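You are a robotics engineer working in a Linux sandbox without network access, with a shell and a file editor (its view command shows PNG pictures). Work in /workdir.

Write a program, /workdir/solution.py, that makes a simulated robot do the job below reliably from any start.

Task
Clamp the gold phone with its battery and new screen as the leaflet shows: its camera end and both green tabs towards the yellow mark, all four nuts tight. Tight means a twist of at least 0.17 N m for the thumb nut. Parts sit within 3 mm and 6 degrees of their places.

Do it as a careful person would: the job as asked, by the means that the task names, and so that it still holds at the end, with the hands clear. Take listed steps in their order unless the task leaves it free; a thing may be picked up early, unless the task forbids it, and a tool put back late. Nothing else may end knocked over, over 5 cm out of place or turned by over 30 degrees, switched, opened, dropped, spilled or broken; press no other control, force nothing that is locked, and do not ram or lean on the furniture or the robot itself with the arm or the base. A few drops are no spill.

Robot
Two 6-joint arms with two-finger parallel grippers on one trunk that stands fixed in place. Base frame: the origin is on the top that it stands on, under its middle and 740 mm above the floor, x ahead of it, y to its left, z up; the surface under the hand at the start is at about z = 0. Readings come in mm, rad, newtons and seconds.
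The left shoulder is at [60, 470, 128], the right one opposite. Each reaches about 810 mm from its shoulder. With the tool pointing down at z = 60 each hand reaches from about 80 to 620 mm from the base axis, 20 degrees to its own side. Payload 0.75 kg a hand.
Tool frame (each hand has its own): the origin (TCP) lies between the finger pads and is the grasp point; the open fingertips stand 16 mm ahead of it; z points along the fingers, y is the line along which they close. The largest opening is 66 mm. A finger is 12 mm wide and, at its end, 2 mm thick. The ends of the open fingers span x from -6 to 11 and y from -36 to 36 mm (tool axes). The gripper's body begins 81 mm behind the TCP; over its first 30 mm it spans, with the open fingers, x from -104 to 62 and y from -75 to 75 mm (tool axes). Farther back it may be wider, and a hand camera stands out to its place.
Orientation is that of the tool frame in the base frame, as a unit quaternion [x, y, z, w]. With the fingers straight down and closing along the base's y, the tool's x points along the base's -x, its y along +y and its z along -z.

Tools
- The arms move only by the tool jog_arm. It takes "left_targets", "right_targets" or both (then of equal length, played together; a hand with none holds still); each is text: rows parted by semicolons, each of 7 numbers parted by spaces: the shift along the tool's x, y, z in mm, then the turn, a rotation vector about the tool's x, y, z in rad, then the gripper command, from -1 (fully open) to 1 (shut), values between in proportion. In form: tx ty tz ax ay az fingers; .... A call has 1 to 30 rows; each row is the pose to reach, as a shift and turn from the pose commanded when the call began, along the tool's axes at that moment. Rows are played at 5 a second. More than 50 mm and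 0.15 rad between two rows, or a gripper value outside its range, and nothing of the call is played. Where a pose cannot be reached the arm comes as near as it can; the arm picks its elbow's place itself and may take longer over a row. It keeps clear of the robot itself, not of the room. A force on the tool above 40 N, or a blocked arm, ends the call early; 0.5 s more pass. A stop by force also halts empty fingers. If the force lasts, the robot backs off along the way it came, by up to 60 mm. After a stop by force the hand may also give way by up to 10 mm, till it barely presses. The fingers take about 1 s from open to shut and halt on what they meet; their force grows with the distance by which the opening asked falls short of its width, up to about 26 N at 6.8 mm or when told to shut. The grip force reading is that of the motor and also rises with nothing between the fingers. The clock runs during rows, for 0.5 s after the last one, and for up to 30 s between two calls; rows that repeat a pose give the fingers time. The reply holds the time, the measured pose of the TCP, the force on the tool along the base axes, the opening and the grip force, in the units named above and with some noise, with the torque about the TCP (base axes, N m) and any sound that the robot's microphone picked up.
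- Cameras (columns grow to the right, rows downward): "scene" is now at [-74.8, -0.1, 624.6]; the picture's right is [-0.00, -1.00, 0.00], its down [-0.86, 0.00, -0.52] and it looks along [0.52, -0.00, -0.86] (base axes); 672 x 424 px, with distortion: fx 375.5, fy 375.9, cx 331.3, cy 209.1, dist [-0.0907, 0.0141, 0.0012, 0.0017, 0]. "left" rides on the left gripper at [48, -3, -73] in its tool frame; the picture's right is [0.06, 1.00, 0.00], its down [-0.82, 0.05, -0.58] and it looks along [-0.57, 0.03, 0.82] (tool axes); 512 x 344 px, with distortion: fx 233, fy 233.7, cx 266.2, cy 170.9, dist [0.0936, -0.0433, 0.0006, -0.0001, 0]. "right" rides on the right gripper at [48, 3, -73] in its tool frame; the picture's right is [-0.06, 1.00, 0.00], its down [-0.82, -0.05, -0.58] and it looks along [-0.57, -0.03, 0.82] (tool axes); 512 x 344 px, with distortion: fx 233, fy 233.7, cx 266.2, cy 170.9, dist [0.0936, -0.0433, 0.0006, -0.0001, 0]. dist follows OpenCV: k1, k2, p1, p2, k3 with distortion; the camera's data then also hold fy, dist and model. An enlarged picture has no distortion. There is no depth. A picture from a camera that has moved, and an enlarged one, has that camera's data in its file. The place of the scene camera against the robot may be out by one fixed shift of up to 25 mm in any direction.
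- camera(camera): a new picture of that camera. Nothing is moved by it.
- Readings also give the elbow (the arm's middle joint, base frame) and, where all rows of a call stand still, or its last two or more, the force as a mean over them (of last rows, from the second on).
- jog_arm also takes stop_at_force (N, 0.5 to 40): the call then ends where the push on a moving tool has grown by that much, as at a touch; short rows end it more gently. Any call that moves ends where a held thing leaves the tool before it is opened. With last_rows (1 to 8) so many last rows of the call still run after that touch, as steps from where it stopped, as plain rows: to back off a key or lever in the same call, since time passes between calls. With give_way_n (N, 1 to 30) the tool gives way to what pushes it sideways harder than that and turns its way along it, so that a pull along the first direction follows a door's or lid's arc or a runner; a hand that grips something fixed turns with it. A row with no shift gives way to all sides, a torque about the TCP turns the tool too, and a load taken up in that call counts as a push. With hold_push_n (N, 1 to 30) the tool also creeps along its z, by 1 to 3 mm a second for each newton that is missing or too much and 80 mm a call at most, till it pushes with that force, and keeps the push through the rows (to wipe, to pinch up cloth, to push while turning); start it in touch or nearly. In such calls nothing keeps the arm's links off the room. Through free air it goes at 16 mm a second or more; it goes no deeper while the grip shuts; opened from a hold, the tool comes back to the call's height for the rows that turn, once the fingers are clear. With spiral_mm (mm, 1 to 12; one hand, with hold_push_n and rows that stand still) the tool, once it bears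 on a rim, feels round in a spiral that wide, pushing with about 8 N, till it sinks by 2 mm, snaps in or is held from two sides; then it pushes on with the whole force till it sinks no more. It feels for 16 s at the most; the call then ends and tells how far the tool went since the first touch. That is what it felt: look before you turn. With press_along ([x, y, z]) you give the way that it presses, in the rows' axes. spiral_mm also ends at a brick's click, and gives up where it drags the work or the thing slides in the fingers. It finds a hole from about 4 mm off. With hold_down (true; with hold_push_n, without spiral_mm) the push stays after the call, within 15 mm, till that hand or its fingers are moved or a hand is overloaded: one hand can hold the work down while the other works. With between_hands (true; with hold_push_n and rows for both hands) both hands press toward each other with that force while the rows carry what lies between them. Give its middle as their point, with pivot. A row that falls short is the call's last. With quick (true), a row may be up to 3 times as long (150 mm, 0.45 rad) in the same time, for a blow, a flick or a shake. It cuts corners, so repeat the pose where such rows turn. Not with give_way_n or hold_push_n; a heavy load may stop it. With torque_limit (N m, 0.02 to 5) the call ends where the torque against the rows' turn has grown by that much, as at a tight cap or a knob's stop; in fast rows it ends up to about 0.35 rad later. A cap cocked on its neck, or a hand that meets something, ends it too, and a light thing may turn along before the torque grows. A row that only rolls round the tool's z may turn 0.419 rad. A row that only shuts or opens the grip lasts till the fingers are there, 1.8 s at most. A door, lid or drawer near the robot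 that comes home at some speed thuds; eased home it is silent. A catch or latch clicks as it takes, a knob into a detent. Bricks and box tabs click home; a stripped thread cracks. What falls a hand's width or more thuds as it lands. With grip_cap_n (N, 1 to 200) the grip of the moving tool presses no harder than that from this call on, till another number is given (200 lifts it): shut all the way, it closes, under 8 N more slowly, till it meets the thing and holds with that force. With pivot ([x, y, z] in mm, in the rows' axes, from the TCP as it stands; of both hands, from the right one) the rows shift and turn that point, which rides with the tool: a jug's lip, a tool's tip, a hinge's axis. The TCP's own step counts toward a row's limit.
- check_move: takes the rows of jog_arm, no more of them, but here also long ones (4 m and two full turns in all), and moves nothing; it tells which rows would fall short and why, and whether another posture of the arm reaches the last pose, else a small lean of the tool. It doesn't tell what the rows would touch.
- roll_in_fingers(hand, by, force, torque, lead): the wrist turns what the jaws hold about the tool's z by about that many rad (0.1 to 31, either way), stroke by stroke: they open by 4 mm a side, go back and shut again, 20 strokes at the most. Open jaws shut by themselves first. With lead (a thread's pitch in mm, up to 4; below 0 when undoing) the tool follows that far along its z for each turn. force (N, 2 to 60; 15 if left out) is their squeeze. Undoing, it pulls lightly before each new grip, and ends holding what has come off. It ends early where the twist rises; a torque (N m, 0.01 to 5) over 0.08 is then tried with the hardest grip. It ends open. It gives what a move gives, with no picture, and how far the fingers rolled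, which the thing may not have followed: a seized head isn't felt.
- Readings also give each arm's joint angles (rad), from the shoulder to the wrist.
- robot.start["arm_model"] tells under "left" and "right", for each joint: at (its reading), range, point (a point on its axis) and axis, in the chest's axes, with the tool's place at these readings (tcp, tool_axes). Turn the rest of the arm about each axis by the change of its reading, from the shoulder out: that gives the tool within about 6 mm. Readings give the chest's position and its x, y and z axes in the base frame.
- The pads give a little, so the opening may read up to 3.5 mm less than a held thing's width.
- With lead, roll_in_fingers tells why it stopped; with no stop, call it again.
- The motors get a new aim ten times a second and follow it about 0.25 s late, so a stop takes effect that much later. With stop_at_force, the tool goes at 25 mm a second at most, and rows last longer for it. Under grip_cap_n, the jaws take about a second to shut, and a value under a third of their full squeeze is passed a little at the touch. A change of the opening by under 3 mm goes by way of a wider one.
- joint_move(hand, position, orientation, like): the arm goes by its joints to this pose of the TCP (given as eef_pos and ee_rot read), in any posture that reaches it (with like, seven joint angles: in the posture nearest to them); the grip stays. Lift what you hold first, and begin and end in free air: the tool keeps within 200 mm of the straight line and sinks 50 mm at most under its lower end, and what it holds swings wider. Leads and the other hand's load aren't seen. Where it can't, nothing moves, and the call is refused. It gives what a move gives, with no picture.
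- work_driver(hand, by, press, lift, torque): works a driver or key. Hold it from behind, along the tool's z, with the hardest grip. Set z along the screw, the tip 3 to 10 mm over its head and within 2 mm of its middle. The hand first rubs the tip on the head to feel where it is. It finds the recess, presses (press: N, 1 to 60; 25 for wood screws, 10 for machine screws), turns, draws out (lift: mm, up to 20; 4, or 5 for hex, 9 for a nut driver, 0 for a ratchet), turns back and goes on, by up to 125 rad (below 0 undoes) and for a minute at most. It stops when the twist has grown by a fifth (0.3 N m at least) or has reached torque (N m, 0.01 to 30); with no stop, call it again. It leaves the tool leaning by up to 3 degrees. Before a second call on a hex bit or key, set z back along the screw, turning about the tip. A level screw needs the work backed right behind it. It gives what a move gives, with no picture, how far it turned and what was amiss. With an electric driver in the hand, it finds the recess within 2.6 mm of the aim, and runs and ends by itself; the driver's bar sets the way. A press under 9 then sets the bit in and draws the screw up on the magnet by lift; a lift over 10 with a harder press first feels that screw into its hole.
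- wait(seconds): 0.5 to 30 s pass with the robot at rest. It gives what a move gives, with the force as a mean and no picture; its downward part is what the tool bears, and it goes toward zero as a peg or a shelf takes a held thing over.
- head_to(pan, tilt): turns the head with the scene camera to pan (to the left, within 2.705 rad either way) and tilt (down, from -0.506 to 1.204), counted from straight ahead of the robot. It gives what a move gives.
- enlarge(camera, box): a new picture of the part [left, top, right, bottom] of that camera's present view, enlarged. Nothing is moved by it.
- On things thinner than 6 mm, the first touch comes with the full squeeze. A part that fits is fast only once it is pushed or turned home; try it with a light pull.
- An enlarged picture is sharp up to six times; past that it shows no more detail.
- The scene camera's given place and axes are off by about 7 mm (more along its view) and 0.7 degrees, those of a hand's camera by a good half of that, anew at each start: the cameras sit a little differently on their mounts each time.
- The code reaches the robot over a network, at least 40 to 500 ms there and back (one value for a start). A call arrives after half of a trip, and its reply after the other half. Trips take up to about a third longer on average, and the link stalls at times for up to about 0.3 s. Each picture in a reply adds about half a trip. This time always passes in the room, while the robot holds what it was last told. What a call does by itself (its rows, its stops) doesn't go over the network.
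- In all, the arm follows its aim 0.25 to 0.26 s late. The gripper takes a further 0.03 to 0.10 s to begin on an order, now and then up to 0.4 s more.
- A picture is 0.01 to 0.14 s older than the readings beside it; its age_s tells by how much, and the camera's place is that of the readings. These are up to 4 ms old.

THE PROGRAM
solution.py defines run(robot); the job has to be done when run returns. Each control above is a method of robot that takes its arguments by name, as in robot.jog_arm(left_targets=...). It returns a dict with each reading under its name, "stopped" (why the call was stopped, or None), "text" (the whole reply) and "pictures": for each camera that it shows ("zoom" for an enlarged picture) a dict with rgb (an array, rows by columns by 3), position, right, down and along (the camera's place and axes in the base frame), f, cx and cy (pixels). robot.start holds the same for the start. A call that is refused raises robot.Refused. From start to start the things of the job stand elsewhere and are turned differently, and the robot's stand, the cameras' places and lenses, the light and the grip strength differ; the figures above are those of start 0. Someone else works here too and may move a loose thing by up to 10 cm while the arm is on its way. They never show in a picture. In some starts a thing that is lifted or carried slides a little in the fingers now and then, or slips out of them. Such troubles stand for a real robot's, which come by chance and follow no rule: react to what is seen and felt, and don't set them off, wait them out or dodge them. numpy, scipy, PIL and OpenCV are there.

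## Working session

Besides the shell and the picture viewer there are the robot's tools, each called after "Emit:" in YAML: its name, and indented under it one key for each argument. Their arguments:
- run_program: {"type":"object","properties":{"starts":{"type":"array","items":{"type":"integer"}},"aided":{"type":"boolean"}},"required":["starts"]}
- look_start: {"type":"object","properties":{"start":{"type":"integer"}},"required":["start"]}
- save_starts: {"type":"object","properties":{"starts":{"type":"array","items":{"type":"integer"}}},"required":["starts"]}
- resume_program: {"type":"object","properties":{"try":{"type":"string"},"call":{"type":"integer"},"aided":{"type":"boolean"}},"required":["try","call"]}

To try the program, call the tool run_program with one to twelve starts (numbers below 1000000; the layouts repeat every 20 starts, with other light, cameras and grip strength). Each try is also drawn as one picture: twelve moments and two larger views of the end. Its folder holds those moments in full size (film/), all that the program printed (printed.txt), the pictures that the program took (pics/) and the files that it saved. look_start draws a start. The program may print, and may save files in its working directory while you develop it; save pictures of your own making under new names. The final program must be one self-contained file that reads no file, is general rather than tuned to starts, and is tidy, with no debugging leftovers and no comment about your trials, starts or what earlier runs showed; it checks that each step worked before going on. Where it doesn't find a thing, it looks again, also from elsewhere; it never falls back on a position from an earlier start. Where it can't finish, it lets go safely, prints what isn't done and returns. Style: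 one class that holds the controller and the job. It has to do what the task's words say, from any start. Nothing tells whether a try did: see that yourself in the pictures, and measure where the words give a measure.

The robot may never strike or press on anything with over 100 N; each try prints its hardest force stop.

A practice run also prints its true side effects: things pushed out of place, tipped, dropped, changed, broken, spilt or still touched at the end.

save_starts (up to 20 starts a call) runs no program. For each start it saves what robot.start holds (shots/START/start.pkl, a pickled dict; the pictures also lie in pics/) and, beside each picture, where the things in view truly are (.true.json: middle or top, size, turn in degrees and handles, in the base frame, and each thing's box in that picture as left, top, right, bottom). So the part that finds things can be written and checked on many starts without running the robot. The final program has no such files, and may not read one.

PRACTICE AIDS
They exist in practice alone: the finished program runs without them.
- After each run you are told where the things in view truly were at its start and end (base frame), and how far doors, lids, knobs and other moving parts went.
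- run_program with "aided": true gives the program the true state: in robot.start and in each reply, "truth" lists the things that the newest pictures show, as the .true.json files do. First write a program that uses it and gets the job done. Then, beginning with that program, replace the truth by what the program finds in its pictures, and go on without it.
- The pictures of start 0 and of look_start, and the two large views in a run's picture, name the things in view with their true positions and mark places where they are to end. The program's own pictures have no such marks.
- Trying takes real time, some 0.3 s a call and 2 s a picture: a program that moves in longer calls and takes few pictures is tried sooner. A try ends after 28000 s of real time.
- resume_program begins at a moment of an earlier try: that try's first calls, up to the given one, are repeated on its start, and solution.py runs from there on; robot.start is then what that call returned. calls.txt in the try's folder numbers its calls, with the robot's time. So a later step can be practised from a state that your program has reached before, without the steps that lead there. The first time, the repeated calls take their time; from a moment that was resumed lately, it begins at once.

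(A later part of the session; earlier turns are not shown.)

```bash
cd /workdir && cat src/f_survey.py
```

```text
    # ------------------------------------------------------------ finding the parts

    def rested(self, shape, T, eye, riser, piled):
        """The pose slid along the line of sight until the part lies on a riser this high or on whatever is under it."""
        things = [body(CLAMP, self.clamp)] + [body(part.shape, part.pose) for part in self.parts if piled or part.step]
        for _ in range(3):
            ray, points = apply(T, shape.middle) - eye, apply(raised(T, 30), shape.points)
            fall = min(height_above(points, self.board) - riser, height_above(points, things))
            T = pose(ray / ray[2] * (30 - fall)) @ T
        return T

    def identify(self, camera, shape, place, along=None):
        """The best fit to a close look of a part that stands or leans, in any of its ways, at about this place
        and, if known, along this heading. Also that look."""
        reach, small = shape.radius + 16, shape.radius < 30
        view = self.look(camera, place + block((-reach, reach), (-reach, reach), (-15, 15)))
        scale, eye = magnification(view, place), view.camera[:3, 3]
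        headings = [a for a in np.arange(0, 360, 10 if small else 4) * DEG
                    if along is None or abs(np.sin(a - along)) < 0.3]
        stances = [(stance, 0.02 if small else 0.1, 0.03 * (k > 0)) for k, stance in enumerate(shape.stances)]
        stances += ([(rot_x(a * DEG), 0.3, 0.1) for a in (25, 55, -25, 150)] if small else
                    [(rot(lean), 0.15, 0) for lean in LEANS])
        fits = []
        for stance, tilt, doubt in stances:
            middle = apply(self.rested(shape, pose(place, stance) @ pose(-shape.middle), eye, shape.riser, False),
                           shape.middle)
            wedged = not small and tilt > 0.1 and middle[2] > 40
            trials = [pose(middle + depth * unit(middle - eye), rot_z(heading) @ stance) @ pose(-shape.middle)
                      for heading in ([0] if shape.round and abs(stance[2, 2]) > 0.99 else headings)
                      for depth in ((0, 12, 24) if wedged else (0,))]
            free = locate(view, shape, trials, 16 * scale, max(2, scale),
                          (20, 20, 2 if small else 12 if wedged else 6, tilt, tilt, 0.2))
            rests = [self.rested(shape, free.pose, eye, riser, not small) for riser in {shape.riser, 0}]
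            fit = max((fit_shape([view], shape, T, (3, 2), (9, 9, 0.5, tilt, tilt, 0.2)) for T in rests),
                      key=lambda fit: fit.merit + 0.005 * fit.pose[2, 3])
            if wedged and free.merit > fit.merit + 0.1:
                fit = free
            fit.merit = (fit.merit - doubt) * min(fit.count / 25, 1)
            fits.append(fit)
            if fit.merit > 0.7:
                break
        return max(fits, key=lambda fit: fit.merit), view

    def chart(self, camera):
        """A new picture with a grid of places on the table in it and its pixels' colours."""
        view = self.look(camera)
        board = block(range(-130, 130, 8), range(-390, 390, 8), [9.5])
        board = board[inside(view, project(view, board)) & ~hidden(board, view.camera[:3, 3], view.blockers, 0.7)]
        grey = np.median(sample(view.rgb, project(view, board[None]))[0], axis=0)
        places = level_grid(np.arange(-500, 500, CELL), np.arange(-720, 720, CELL), 15)
        pixels, features = project(view, places), colour_features(view.rgb, grey)
        if self.table is None:
            blue = np.linalg.norm((sample(features, pixels) - TABLE_BLUE) * (1, 1, 0.3), axis=-1) < 0.13
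            blue = cv2.morphologyEx(np.uint8(blue & inside(view, pixels)), cv2.MORPH_OPEN, np.ones((9, 9)))
            self.table = cv2.fillConvexPoly(np.zeros_like(blue), cv2.convexHull(cv2.findNonZero(blue)), 1) > 0
        return Record(camera=camera, view=view, grey=grey, places=places, pixels=pixels, features=features)

    def note_part(self, kind, T):
        self.parts.append(Record(kind=kind, shape=KINDS[kind], pose=T, step=None, stage=None, mishaps=0))

    def search(self, chart, kind, thorough):
        """Look closely at the patches of a part's colour that nothing known explains, till enough are found.
        A thorough search takes in the yellow mark and the top of what is already in the clamp."""
        shape, doubtful = KINDS[kind], []
        alike, untried = likeness(chart.features, shape.colour), self.table & inside(chart.view, chart.pixels)
        while self.missing(kind) and len(doubtful) < 7:
            known = [body(part.shape, part.pose) for part in self.parts
                     if not (thorough and part.step and part.kind != kind)]
            known += [] if thorough else [body(YELLOW_MARK, self.clamp)]
            free = 1 - cv2.dilate(silhouettes(chart.view, self.furniture + known), np.ones((3, 3)))
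            cell, heading = best_patch(sample(alike * free, chart.pixels) * untried, shape.patch, CELL)
            place = chart.places[cell]
            fit, close = self.identify(chart.camera, shape, place, heading if max(shape.patch) > 30 else None)
            despite_glare = shape.round and fit.merit > 0.75
            coloured = despite_glare or 0.12 < colour_share(close, chart.grey, shape, fit.pose) < 1.3
            fit.merit *= coloured and not self.taken(chart.view, shape, fit)
            if fit.merit > 0.58:
                self.note_part(kind, fit.pose)
            else:
                untried &= np.linalg.norm(chart.places - place, axis=-1) > min(shape.patch) + 6
                doubtful.append(fit)
        for fit in sorted(doubtful, key=lambda fit: -fit.merit):
            if self.missing(kind) and fit.merit > 0.45 and not self.taken(chart.view, shape, fit):
                self.note_part(kind, fit.pose)

    def search_seat(self, chart):
        """A part that slipped over its pins or studs may have slid down them."""
        step = next(step for step in STEPS if not self.seated(step))
        part = Record(kind=step.kind, shape=KINDS[step.kind], pose=raised(step.seat, step.lead_in))
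        if self.missing(step.kind) and not part.shape.riser:
            fit = self.sight(chart.camera, part, 4, SEATED_SLACK)
            if fit.score > 0.6 and colour_share(chart.view, chart.grey, part.shape, fit.pose) > 0.12:
                self.note_part(step.kind, fit.pose)

    def missing(self, kind):
        return sum(step.kind == kind for step in STEPS) - sum(part.kind == kind for part in self.parts)

    def taken(self, view, shape, fit):
        """Whether a known part accounts for what was seen in that direction, or a poor fit there was ruled out."""
        eye = view.camera[:3, 3]
        way = unit(apply(fit.pose, shape.middle) - eye)
        return any(np.linalg.norm(np.cross(apply(part.pose, part.shape.middle) - eye, way))
                   < (12 if part.shape is shape else 0 if part.step else 6)
                   for part in self.parts + (self.ruled_out if fit.merit < 0.75 else []))

    def find_missing(self, chart, thorough):
        if len(self.parts) < len(STEPS):
            self.search_seat(chart)
        for kind in sorted(KINDS, key=lambda kind: -max(KINDS[kind].patch)):
            self.search(chart, kind, thorough)
        return len(self.parts) == len(STEPS)

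    def still_there(self, chart, part):
        if self.on_clamp(part):
            fit = self.sight("scene", part, 6, SEATED_SLACK)
            if fit.score < 0.4:
                return False
            part.pose = fit.pose
        in_view = inside(chart.view, project(chart.view, part.pose[:3, 3]))
        return not in_view or colour_share(chart.view, chart.grey, part.shape, part.pose) > 0.1

    def survey(self):
        """With the hands aside, check that all is where it was and find what is not: first with the head's
        camera, then over the clamp with a hand's, then with the head turned to either side."""
        self.park_both()
        self.move_clamp(np.eye(4))
        chart = self.chart("scene")
        self.forget(*(part for part in self.parts if not part.step and not self.still_there(chart, part)))
        if self.find_missing(chart, False):
            return
        for hand in HANDS:
            self.opening[hand] = MAX_GAP
            for T in self.viewpoints(hand, 2, 190):
                self.travel(hand, T, 40)
                if self.find_missing(self.chart(hand), True):
                    return
        self.park_both()
        self.ruled_out = []
        for pan, tilt in HEAD_AIMS[::-1]:
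            if self.find_clamp(pan, tilt) and len(self.parts) < len(STEPS):
                self.find_missing(self.chart("scene"), True)
```

```bash
cd /workdir && cat src/g_plan.py
```

```text
    # ------------------------------------------------------------ planning

    def strain(self, hand, T, rise):
        """How awkward it is for the arm to come down to this tool pose from so far above it: by its joints,
        its nearness to its own shoulder, its lean, and how often things went wrong in that pose."""
        if T[2, 2] > -0.55 or abs(T[2, 1]) > 0.65:
            return np.inf
        low, q = self.angles(hand, T), self.angles(hand, backed(T, rise))
        if low is None or q is None or q[2] < 0.42:
            return np.inf
        apart = np.hypot(*(apply(forward(hand, low), (0, 0, -50)) - SHOULDER[hand])[:2])
        excess = np.maximum([1 - q[2], 0.7 - q[4], q[4] - 1.9, abs(q[5]) - 2.4, 192 - apart], 0)
        failures = sum(side == hand and np.hypot(*(T - other)[:2, 3]) < 12 and (T * other)[:3, :3].sum() > 2.97
                       for side, other in self.failed_poses)
        return excess ** 2 @ (9, 6, 10, 4, 0.025) + 0.02 * abs(q[5]) + 7 * (1 + T[2, 2]) + 5 * failures

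    def crowding(self, hand, T, opening, obstacles):
        """How near the hand comes to things on its way down to this tool pose."""
        cost = 0.0
        for height, needed, wanted in ((0, 0.3, 0.3), (4, 1.5, 4.5), (14, 2, 6), (30, 2, 6)):
            for piece, more in zip(self.hand_bodies(hand, backed(T, height), opening), (0, 8)):
                room = min(piece.low[2], clearance(piece, obstacles, wanted + 2 * more))
                if room < needed + more:
                    return np.inf
                cost += 0.15 * max(wanted + 2 * more - room, 0) / (1 + more / 2)
        return cost

    def reaching(self, shape, T, obstacles, rise, slits, floor=-np.inf):
        """A function that gives, for a hand and a grip, the best way to a part at this pose: its cost,
        the part's spin and the fingers' opening (slits: how much wider than the part, the best first)."""
        @lru_cache(None)
        def best(hand, index):
            grip, result = shape.grips[index], Record(cost=np.inf)
            tools = [T @ spin @ grip.pose for spin in shape.spins]
            strains = [self.strain(hand, tool, rise) for tool in tools]
            for k, (rank, slit) in product(np.argsort(strains), enumerate(slits)):
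                cost, spin, opening = strains[k] + 0.6 * rank, shape.spins[k], min(grip.width + slit, MAX_GAP)
                if cost < result.cost - 0.05:
                    cost += self.crowding(hand, raised(tools[k], shortfall(tools[k], floor)), opening, obstacles)
                    if cost < result.cost:
                        result = Record(cost=cost, spin=spin, opening=opening)
            return result
        return best

    def cheapest(self, shape, start, end):
        """The best hand and grip to take a part in one of these ways and set it down in one of those."""
        result = Record(cost=np.inf)
        for hand, (index, grip) in product(HANDS, enumerate(shape.grips)):
            if grip.cost + start(hand, index).cost < result.cost:
                cost = grip.cost + start(hand, index).cost + end(hand, index).cost
                if cost < result.cost:
                    result = Record(cost=cost, hand=hand, grip=grip, take=start(hand, index), leave=end(hand, index))
        return result

    def free_places(self, part):
        """Bare patches of table or board, with room for this part, that both hands reach."""
        shape, places, obstacles = part.shape, [], self.obstacles(part)
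        things = [other for other in obstacles if other is not self.board[0]]
        for place in apply(self.origin, block(range(130, 340, 15), range(-120, 121, 20), [0])):
            disc = place * (1, 1, 0) + prism(circle(shape.radius + 10, count=8), 60, 60)
            heights = [60 - height_above(point[None], self.board) for point in disc[::2]]
            patch = body(make_shape([post(shape.radius, 0, 30, place[:2])]))
            room = clearance(patch, things, 45)
            if np.ptp(heights) < 1 and room > 18:
                reach = max(np.linalg.norm((apply(self.origin, SHOULDER[hand]) - place)[:2]) for hand in HANDS)
                places.append((max(reach, 520) - 3 * room, place * (1, 1, 0) + UP * max(heights[0], 0)))
        chosen = []
        for _, place in sorted(places, key=lambda option: option[0]):
            if all(np.linalg.norm(place - other) > 50 for other in chosen):
                chosen.append(place)
        return chosen[:3]

    def best_move(self, step, leeway):
        """The best move that brings a loose part to the step's seat or, failing that, nearer to it.
        leeway: by how much the fingertips may land too early on what lies beside the part."""
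        shape, moves, loose = KINDS[step.kind], [], self.loose(step.kind)
        loose = [part for part in loose if self.on_clamp(part)] or loose
        starts = [self.reaching(shape, raised(part.pose, leeway), self.obstacles(part), 25, (12, 7)) for part in loose]
        seat = self.reaching(shape, raised(self.clamp @ step.seat, step.lead_in), self.obstacles(), step.entry + 5,
                             (6,), self.clamp[2, 3] + step.floor + leeway)

        def stand_up(hand, index):
            return Record(cost=0 if shape.grips[index].pose[2, 2] < -0.55 else np.inf)

        def consider(move, part, penalty, goal=None, rest=None):
            move.cost += penalty + part.mishaps
            move.part, move.goal, move.rest, move.leeway = part, goal, rest, leeway
            moves.append(move)

        def best():
            return min(moves, key=lambda move: move.cost, default=Record(cost=np.inf))

        def stage(part, start, penalty, goal, rest):
            obstacles = self.obstacles(part)
            move = self.cheapest(shape, start, self.reaching(shape, goal, obstacles, 25, (10,)))
            if move.cost + penalty < best().cost:
                onward = seat if rest[2, 2] > 0.5 else stand_up
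                move.cost += self.cheapest(shape, self.reaching(shape, rest, obstacles, 25, (12,)), onward).cost
            consider(move, part, penalty, goal, rest)

        for part, start in zip(loose, starts):
            consider(self.cheapest(shape, start, seat), part, 0)
            for u, v in QUARTERS if shape.riser and best().cost > 3 and not self.on_clamp(part) else ():
                nudged = part.pose @ pose((7 * u, 20 * v, 0))
                stage(part, start, 2, nudged, nudged)
        for stance, (part, start), tip in product(shape.stances, zip(loose, starts), TIPS):
            upright, rise, tipped = stance[2, 2] > 0.5, stance[2, 2] - part.pose[2, 2], tip[2, 2] < 1
            penalty = 3 + 2 * tipped + (0 if upright else 12 if rise > 0.5 else 20)
            if best().cost < penalty + 0.5 or rise < (0.5 if tipped else -0.3):
                continue
            for place in self.free_places(part):
                for heading in turns(1 if shape.round and upright and not tipped else 12):
                    poses = (standing(shape, place, heading @ turn @ stance) for turn in (tip, np.eye(3)))
                    stage(part, start, penalty, *poses)
                if best().cost < penalty + 3:
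                    break
        return best()

    def plan(self, step):
        moves = (self.best_move(step, leeway) for leeway in (0, 2.5, 6))
        return next((move for move in moves if move.cost < np.inf), None)

    def pushes(self, part, obstacles):
        """Ways for a part to slide downhill or into the open: the direction, how far it can go and where the
        fingertips start, behind the part or, to drag a small one, on its top."""
        small = part.shape.radius < 30
        points, middle = apply(part.pose, part.shape.points), apply(part.pose, part.shape.middle)
        for turn in turns(24 if small else 4):
            way = flattened(part.pose)[:3, :3] @ turn[:, 0]
            rooms = [clearance(body(part.shape, pose(way * run + UP * 1.5) @ part.pose), obstacles, 0)
                     for run in range(30)]
            run = np.argmax(np.r_[rooms, -np.inf] < rooms[0] - 1)
            ahead, slope = (points - middle) @ way, part.pose[:3, 2] @ way * part.pose[2, 2]
            if run > 2 and slope > 0.2 or run == 30 and slope > -0.1:
                rear, top = ahead.min(), points[ahead < ahead.min() + 3, 2].max()
                starts = [(rear - margin, 0, top - depth, -margin - depth) for margin in (10, 6) for depth in (8, 4)]
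                starts += [(0, aside, points[:, 2].max() - 2.5, 10 + abs(aside)) for aside in (0, 6, -6) if small]
                for along, aside, height, cost in starts:
                    place = middle * (1, 1, 0) + way * along + np.cross(UP, way) * aside + UP * height
                    yield Record(place=place, way=way, run=run, behind=along < 0, cost=0.2 * cost - 40 * slope)

    def best_nudge(self, part):
        """The best hand and poses to push a part with the shut fingers."""
        obstacles, result = self.obstacles(part), Record(cost=np.inf)
        leans = (0, 8, -8, 15, -15, 30, -30, 45, -45)
        for push, hand, heading, lean in product(self.pushes(part, obstacles), HANDS, turns(8), leans):
            start = pose(push.place, heading @ pointing_down(0, lean * DEG)) @ pose(-PAD)
            cost = push.cost + self.strain(hand, start, 25)
            if cost < result.cost:
                gap = clearance(body(fingers(0), start), [body(part.shape, part.pose)], 15)
                end = pose(push.way * (max(gap, 0) + push.run)) @ start
                cost += self.strain(hand, end, 25) + sum(self.crowding(hand, T, 0, obstacles) for T in (start, end))
                if cost < result.cost and (gap > 1 or not push.behind):
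                    result = Record(cost=cost, hand=hand, start=start, end=end)
        return result
```

```bash
cd /workdir && cat src/h_job.py
```

```text
    # ------------------------------------------------------------ handling a part

    def loose(self, kind):
        return [part for part in self.parts if part.kind == kind and not part.step]

    def forget(self, *parts):
        self.parts = [other for other in self.parts if all(other is not part for part in parts)]

    def sight(self, camera, part, doubt, slack, **options):
        """Fit a part, which may lie so many mm from where it is thought to, to a new picture."""
        room = body(part.shape, part.pose)
        view = self.look(camera, block(*zip(room.low - doubt, room.high + doubt)), part)
        return refit(view, part.shape, part.pose, doubt, slack, **options)

    def on_clamp(self, part):
        return (abs(apply(inverse(self.clamp) @ part.pose, part.shape.middle) - UP * 70) < (75, 100, 50)).all()

    def sight_clamp(self, hand):
        """Locate the clamp from where the hand is. It is fixed, so that takes up what is left of the arm's errors."""
        view, slack = self.look(hand, but=self), (1.5, 1.5, 0.7, 0.004, 0.004, 0.012)
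        fit = fit_shape([view], CLAMP, np.eye(4), (5, 3, 2, 1.5), slack)
        if fit.score < 0.6:
            fit = max(fit, refit(view, CLAMP, np.eye(4), 5, slack), key=lambda fit: fit.score)
        if fit.score < 0.35:
            raise Setback("the clamp can't be made out")
        self.move_clamp(fit.pose)

    def move_clamp(self, T):
        for part in self.parts:
            if part.step:
                part.pose = T @ inverse(self.clamp) @ part.pose
        self.clamp = T

    def holds(self, hand, width):
        return -4.5 < self.reading[f"{hand}_finger_gap"] - width < 2.5

    def check_hold(self, hand):
        """See how the part sits in the fingers now."""
        hold, tool = self.hold, self.tool(hand)
        if not self.holds(hand, hold.width):
            raise Setback(f"the {hold.part.kind} has slipped")
        hold.part.pose = tool @ hold.pose
        fit = self.sight(hand, hold.part, 8, (2, 0.7, 2, 0.02, 0.15, 0.02), axes=tool[:3, :3])
        if fit.score < 0.35:
            raise Setback(f"the {hold.part.kind} can't be made out in the fingers")
        hold.part.pose, hold.pose = fit.pose, inverse(tool) @ fit.pose

    def rise(self, hand):
        self.trim = np.zeros(3)
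        self.glide(hand, self.near(hand, raised(self.tool(hand), HOVER)), step=12)

    def inspect(self, move):
        """Look at a loose part from above; False if what is seen calls for a new plan."""
        hand, part, grip = move.hand, move.part, move.grip.pose
        part.pose, self.opening[hand] = part.pose @ move.take.spin, move.take.opening
        planned = part.pose @ grip
        self.travel(hand, self.near(hand, backed(planned, HOVER)))
        slack = (8, 8, 1.5 if part.shape.radius < 30 else 5, 0.08, 0.08, 0.1)
        fit = self.sight(hand, part, 16, slack, either_way=True)
        if fit.score < 0.65 and not part.shape.riser:
            self.forget(part)
            other, view = self.identify(hand, part.shape, apply(part.pose, part.shape.middle))
            if other.merit > max(fit.score + 0.05, 0.58) and not self.taken(view, part.shape, other):
                self.note_part(part.kind, other.pose)
                return False
            self.parts.append(part)
        if fit.score < 0.45:
            self.forget(part)
            self.ruled_out.append(part)
            raise Setback(f"the {part.kind} is not where it was")
        part.pose, target = fit.pose, fit.pose @ grip
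        cost = self.crowding(hand, raised(target, move.leeway + 1), move.take.opening, self.obstacles(part))
        return cost + self.strain(hand, target, 25) < move.take.cost + 2 and steps_between(planned, target, 4) < 2.5

    def pick(self, move):
        hand, part, grip = move.hand, move.part, move.grip
        target = part.pose @ grip.pose
        self.glide(hand, self.near(hand, backed(target, 25)), backed(target, 5), step=12, rest=False)
        self.settle(hand, target, 1.3, 0.8)
        if np.linalg.norm(self.miss(hand, target)) > move.leeway + 5:
            raise Setback(f"the hand does not get to the {part.kind}")
        self.set_fingers(hand, 0, grip_cap_n=part.shape.force)
        for _ in range(2):
            if self.reading[f"{hand}_finger_gap"] < grip.width / 2 and part.pose[2, 3] > 4:
                part.pose, target = raised(part.pose, -4), raised(target, -4)
                self.set_fingers(hand, move.take.opening)
                self.glide(hand, target, step=3)
                self.set_fingers(hand, 0)
        if not self.holds(hand, grip.width):
            self.set_fingers(hand, move.take.opening)
            self.forget(part)
            raise Setback(f"the fingers do not meet the {part.kind} as they should")
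        tool = self.tool(hand)
        self.hold = Record(hand=hand, part=part, width=grip.width, source=part.pose, taken=tool,
                           pose=inverse(tool) @ part.pose)
        self.hold.pose[1, 3] -= apply(self.hold.pose @ grip.pose, PAD)[1]
        self.glide(hand, raised(target, 25), step=10, rest=False)
        with suppress(Setback):
            self.check_hold(hand)

    def release(self, hand, opening):
        part = self.hold.part
        part.pose, self.hold = self.tool(hand) @ self.hold.pose, None
        self.set_fingers(hand, opening)
        self.rise(hand)

    def set_down(self, hand, goal, tool, opening):
        """Put the held part at its goal; if it has turned too far in the fingers, as low from this tool pose."""
        self.travel(hand, self.near(hand, raised(tool, 25)))
        with suppress(Setback):
            self.check_hold(hand)
        points, target = self.hold.part.shape.points, goal @ inverse(self.hold.pose)
        if self.strain(hand, target, 5) == np.inf:
            target = raised(tool, apply(goal, points)[:, 2].min() - apply(tool @ self.hold.pose, points)[:, 2].min())
        with suppress(Setback):
            self.glide(hand, self.near(hand, raised(target, 25)), raised(target, 5), step=10, rest=False)
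            self.glide(hand, raised(target, -0.7), step=3)
        self.release(hand, opening)

    def nudge(self, part):
        """Push a part that no grip can reach to where one may; False if that can't be done either."""
        for looked in (False, True):
            move = self.best_nudge(part)
            if move.cost == np.inf:
                return False
            hand, self.opening[move.hand] = move.hand, 0
            self.travel(hand, self.near(hand, raised(move.start, 25 if looked else HOVER)))
            if not looked:
                fit = self.sight(hand, part, 12, (8, 8, 5, 0.08, 0.08, 0.1))
                if fit.score < 0.55:
                    return False
                part.pose = fit.pose
        self.settle(hand, raised(move.start, 10), 1.3, 1.0, 4)
        with suppress(Setback):
            self.glide(hand, move.start, move.end, step=2.5)
        self.rise(hand)
        return True

    def standing_off(self, hand, seat):
        """How far the held part's middle lies from where the seat has it, and how high its highest point."""
        self.check_hold(hand)
        part = self.hold.part
        points = np.vstack([part.shape.middle, part.shape.points])
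        offsets = apply(part.pose, points) - apply(seat, points)
        return offsets[0], offsets[:, 2].max()

    def feed(self, hand, step, seat, floor, target):
        """Lower the held part, which is over its seat, as far as the fingers can follow; False if it catches."""
        drop = max(shortfall(target, floor), step.lead_in)
        first, enters = max(step.entry - 5, drop - 1), drop < step.entry - 2
        self.glide(hand, raised(target, first), step=3)
        if enters and self.miss(hand, target)[2] > first + 2:
            self.sway_down(hand, raised(target, first - 2), 1.3, 2.2, 1.0)
        middle, top = self.standing_off(hand, seat)
        if top > first + 2.8 or np.hypot(*middle[:2]) > 2.8 or abs(middle[:2]).max() > 1.1 and not enters:
            return False
        for push in (1, 2, 3) if first > drop else ():
            target = raised(target, (seat @ inverse(self.hold.pose) - target)[2, 3])
            drop = max(shortfall(target, floor), step.lead_in)
            self.sway_down(hand, raised(target, drop - push), 1.3 if self.hold.part.shape.radius > 30 else 0.7)
            middle, top = self.standing_off(hand, seat)
            if middle[2] < drop + 2 + push and top < max(step.entry - 6, drop + 2.5):
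                return np.hypot(*middle[:2]) < 2.8
            downhill = (self.hold.part.pose @ inverse(seat))[:3, 2] * (1, 1, 0)
            target = pose(np.clip(15 * downhill, -1, 1)) @ target
        return first <= drop

    def insert(self, hand, step, spin):
        """Feed the held part into its seat; each time that it catches, draw back and aim a little aside."""
        for aside in SEEK:
            seat, floor = self.clamp @ step.seat @ spin, self.clamp[2, 3] + step.floor
            target = seat @ inverse(self.hold.pose)
            if shortfall(target, floor) < step.entry - 2:
                target = pose(aside) @ target
            above = max(step.entry, shortfall(target, floor)) + 2.5
            self.settle(hand, raised(target, above), 0.5, 1.0, 4)
            if self.feed(hand, step, seat, floor, target):
                return
            tilt = angle_between(self.hold.part.pose[:3, 2], seat[:3, 2])
            self.glide(hand, raised(target, above + 1.5 + tilt * self.hold.part.shape.radius), step=6)
            with suppress(Setback):
                self.sight_clamp(hand)
        raise Setback(f"the {step.kind} does not go in")

    def seat(self, move, step):
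        """Carry the held part to the clamp, put it in and check how it sits."""
        hand, part, spin = move.hand, move.part, move.leave.spin

        def tool(spin):
            return self.clamp @ step.seat @ spin @ inverse(self.hold.pose)

        self.travel(hand, self.near(hand, raised(tool(spin), step.entry + 14)))
        self.check_hold(hand)
        if self.angles(hand, raised(tool(spin), step.entry + 3)) is None or self.angles(hand, tool(spin)) is None:
            raise Setback(f"the {step.kind} has turned too far in the fingers")
        self.sight_clamp(hand)
        self.insert(hand, step, spin)
        self.release(hand, move.leave.opening)
        part.pose = raised(self.clamp @ step.seat @ spin, step.lead_in)
        fit = self.sight(hand, part, 6, SEATED_SLACK, either_way=not part.shape.round)
        if fit.score < 0.45:
            raise Setback(f"the {step.kind} can't be made out in its seat")
        part.pose = fit.pose
        if not self.seated(step):
            raise Setback(f"the {step.kind} does not sit as it should")

    def seated(self, step):
        """The part that belongs to the step, if any; one that was last seen at the step's seat counts."""
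        for part in self.parts:
            if part.step is step:
                return part
        shape = KINDS[step.kind]
        for part, spin in product(self.loose(step.kind), shape.spins):
            seat = raised(self.clamp @ step.seat @ spin, step.lead_in)
            middle = apply(part.pose, shape.middle) - apply(seat, shape.middle)
            heights = (apply(part.pose, shape.points) - apply(seat, shape.points))[:, 2]
            turn = np.linalg.norm(deviation(seat, part.pose)[3:])
            limits = (3.5, 5, 0.2) if shape.round else (2.5, 3, 0.07)
            if np.less((np.hypot(*middle[:2]), heights.max(), turn), limits).all():
                part.pose, part.step, part.stage = seat, step, STARTED if step.lead_in else IN_PLACE
                return part
        return None

    # ------------------------------------------------------------ turning a nut

    def nut_grip(self, hand, nut):
        """The tool's pose on a nut, with the wrist wound back; it leans only if the stud is far away."""
        T = pose(nut.pose[:3, 3] + UP * (TIP + 3.5), pointing_down())
        pull = (self.near(hand, T, 596) - T)[:3, 3]
        T[:3, :3] = swing(UP, UP * HAND_LENGTH + pull) @ T[:3, :3]
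        q = solve_joints(hand, inverse(self.origin) @ T)
        return T @ pose(turn=rot_z(-STROKE / 2 - SIDE[hand] * q[5]))

    def reach_nut(self, nut):
        """Bring the nearer hand over a nut."""
        hand = min(HANDS, key=lambda hand: np.linalg.norm(apply(self.origin, SHOULDER[hand]) - nut.pose[:3, 3]))
        self.opening[hand] = NUT_OPENING
        self.travel(hand, self.near(hand, raised(self.nut_grip(hand, nut), 25)))
        return hand

    def sight_nut(self, hand, nut):
        """How far above its seat the nut still is."""
        fit = self.sight(hand, nut, 6, (2, 2, 4, 0.02, 0.02, 0.02))
        offset = (fit.pose - self.clamp @ nut.step.seat)[:3, 3]
        if fit.score < 0.4 or np.hypot(*offset[:2]) > 7:
            nut.step = None
            raise Setback("the thumb nut can't be made out on its stud")
        nut.pose = pose(fit.pose[:3, 3])
        return offset[2]

    def grip_nut(self, hand, nut):
        target = self.nut_grip(hand, nut)
        miss = self.miss(hand, target)
        if np.hypot(*miss[:2]) > 1.8 or abs(miss[2]) > 2.2:
            self.settle(hand, target, 1.2, 1.5, 4)
        self.set_fingers(hand, 0, grip_cap_n=200)
        if not self.holds(hand, NUT_WIDTH):
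            self.set_fingers(hand, NUT_OPENING)
            raise Setback("the fingers do not meet the thumb nut as they should")

    def free_nut(self, hand, stopped):
        """Open the fingers and wind the wrist back."""
        self.opening[hand] = NUT_OPENING
        if stopped:
            self.roll(hand, 0)
            self.stay(hand)
        self.roll(hand, -SIDE[hand] * self.command[hand][5] - STROKE / 2)

    def run_down(self, nut):
        """Turn a nut down its stud, stroke by stroke, until it meets its ring."""
        hand = self.reach_nut(nut)
        height = self.sight_nut(hand, nut)
        for _ in range(14):
            self.grip_nut(hand, nut)
            if height > nut.step.lead_in - 1:
                self.glide(hand, raised(self.nut_grip(hand, nut), -2), step=3)
            stopped = self.roll(hand, STROKE, torque_limit=0.15)
            self.free_nut(hand, stopped)
            height = self.sight_nut(hand, nut)
            if stopped and height < 2.5:
                nut.stage = IN_PLACE
                break
        else:
            nut.step, nut.pose = None, self.sight(hand, nut, 6, SEATED_SLACK, either_way=True).pose
        self.rise(hand)

    def tighten(self, nut):
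        """Turn a nut on, a little at a time, until the twist is well over what is asked and the wrist's friction."""
        hand, twists = self.reach_nut(nut), [0]
        if self.sight_nut(hand, nut) < 3:
            self.grip_nut(hand, nut)
            while len(twists) <= 16 and twists[-1] < AMPLE_TWIST and self.holds(hand, NUT_WIDTH):
                self.roll(hand, 0.06)
                twists.append(-forward(hand, self.joints(hand))[:3, 2] @ self.reading[f"{hand}_torque"])
            self.set_fingers(hand, NUT_OPENING)
        nut.stage = TIGHT if max(twists) > ENOUGH_TWIST else STARTED
        self.rise(hand)

    # ------------------------------------------------------------ the job

    def get_ready(self):
        self.park_both()
        if not any(self.find_clamp(pan, tilt) and self.find_furniture() for pan, tilt in HEAD_AIMS):
            raise Setback("the clamp is not found")
        for hand in HANDS:
            if not (self.calibrate(hand) or self.calibrate(hand)):
                raise Setback(f"the {hand} hand's camera does not make out the clamp")
        self.survey()

    def let_go(self):
        """Put back what is held, if it still is."""
        hold = self.hold
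        if hold:
            self.set_fingers(hold.hand, 0)
            hold.part.mishaps += 1
            if self.reading[f"{hold.hand}_finger_gap"] > 2.5:
                self.set_down(hold.hand, hold.source, hold.taken, hold.width + 10)
            else:
                self.hold = None
                self.forget(hold.part)

    def advance(self, step):
        """Make one move towards a step's end."""
        part = self.seated(step)
        if part is None:
            move = self.plan(step)
            if move is None:
                loose = self.loose(step.kind)
                any(self.nudge(part) for part in loose)
                self.forget(*loose)
                raise Setback(f"no {step.kind} lies where it can be gripped")
            if self.inspect(move) and not self.seated(step):
                self.pick(move)
                if move.goal is None:
                    self.seat(move, step)
                else:
                    goal = move.goal @ move.leave.spin
                    self.set_down(move.hand, goal, goal @ inverse(self.hold.pose), move.leave.opening)
                    move.part.pose = move.rest
        elif part.stage == STARTED:
            self.run_down(part)
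        elif part.stage == IN_PLACE and step.lead_in:
            self.tighten(part)

    def reached(self, step, stage):
        return any(part.step is step and part.stage >= stage for part in self.parts)

    def carry_out(self, step, stage, tries=16):
        upset = False
        for _ in range(tries):
            try:
                if upset:
                    self.let_go()
                    self.survey()
                    upset = False
                self.advance(step)
            except (Setback, self.robot.Refused) as setback:
                print(f"Trying again: {setback}.")
                self.failed_poses += [(hand, self.tool(hand)) for hand in HANDS if hand not in self.parked]
                upset = True
            if self.reached(step, stage):
                return
        raise Setback(f"the {step.kind} could not be put on")

    def run(self):
        work = [(step, IN_PLACE) for step in STEPS] + [(step, TIGHT) for step in STEPS if step.lead_in]
        try:
            self.get_ready()
            for step, stage in work:
                self.carry_out(step, stage)
        except (Setback, self.robot.Refused) as setback:
            print(f"Giving up: {setback}.")
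        for finish in (self.let_go, self.park_both):
            with suppress(Setback, self.robot.Refused):
                finish()
        left = [("tighten a " if stage == TIGHT else "put on a ") + step.kind
                for step, stage in work if not self.reached(step, stage)]
        print(f"Not done: {', '.join(left)}." if left else "The phone is clamped and all four nuts are tight.")


def run(robot):
    ClampJob(robot).run()
```

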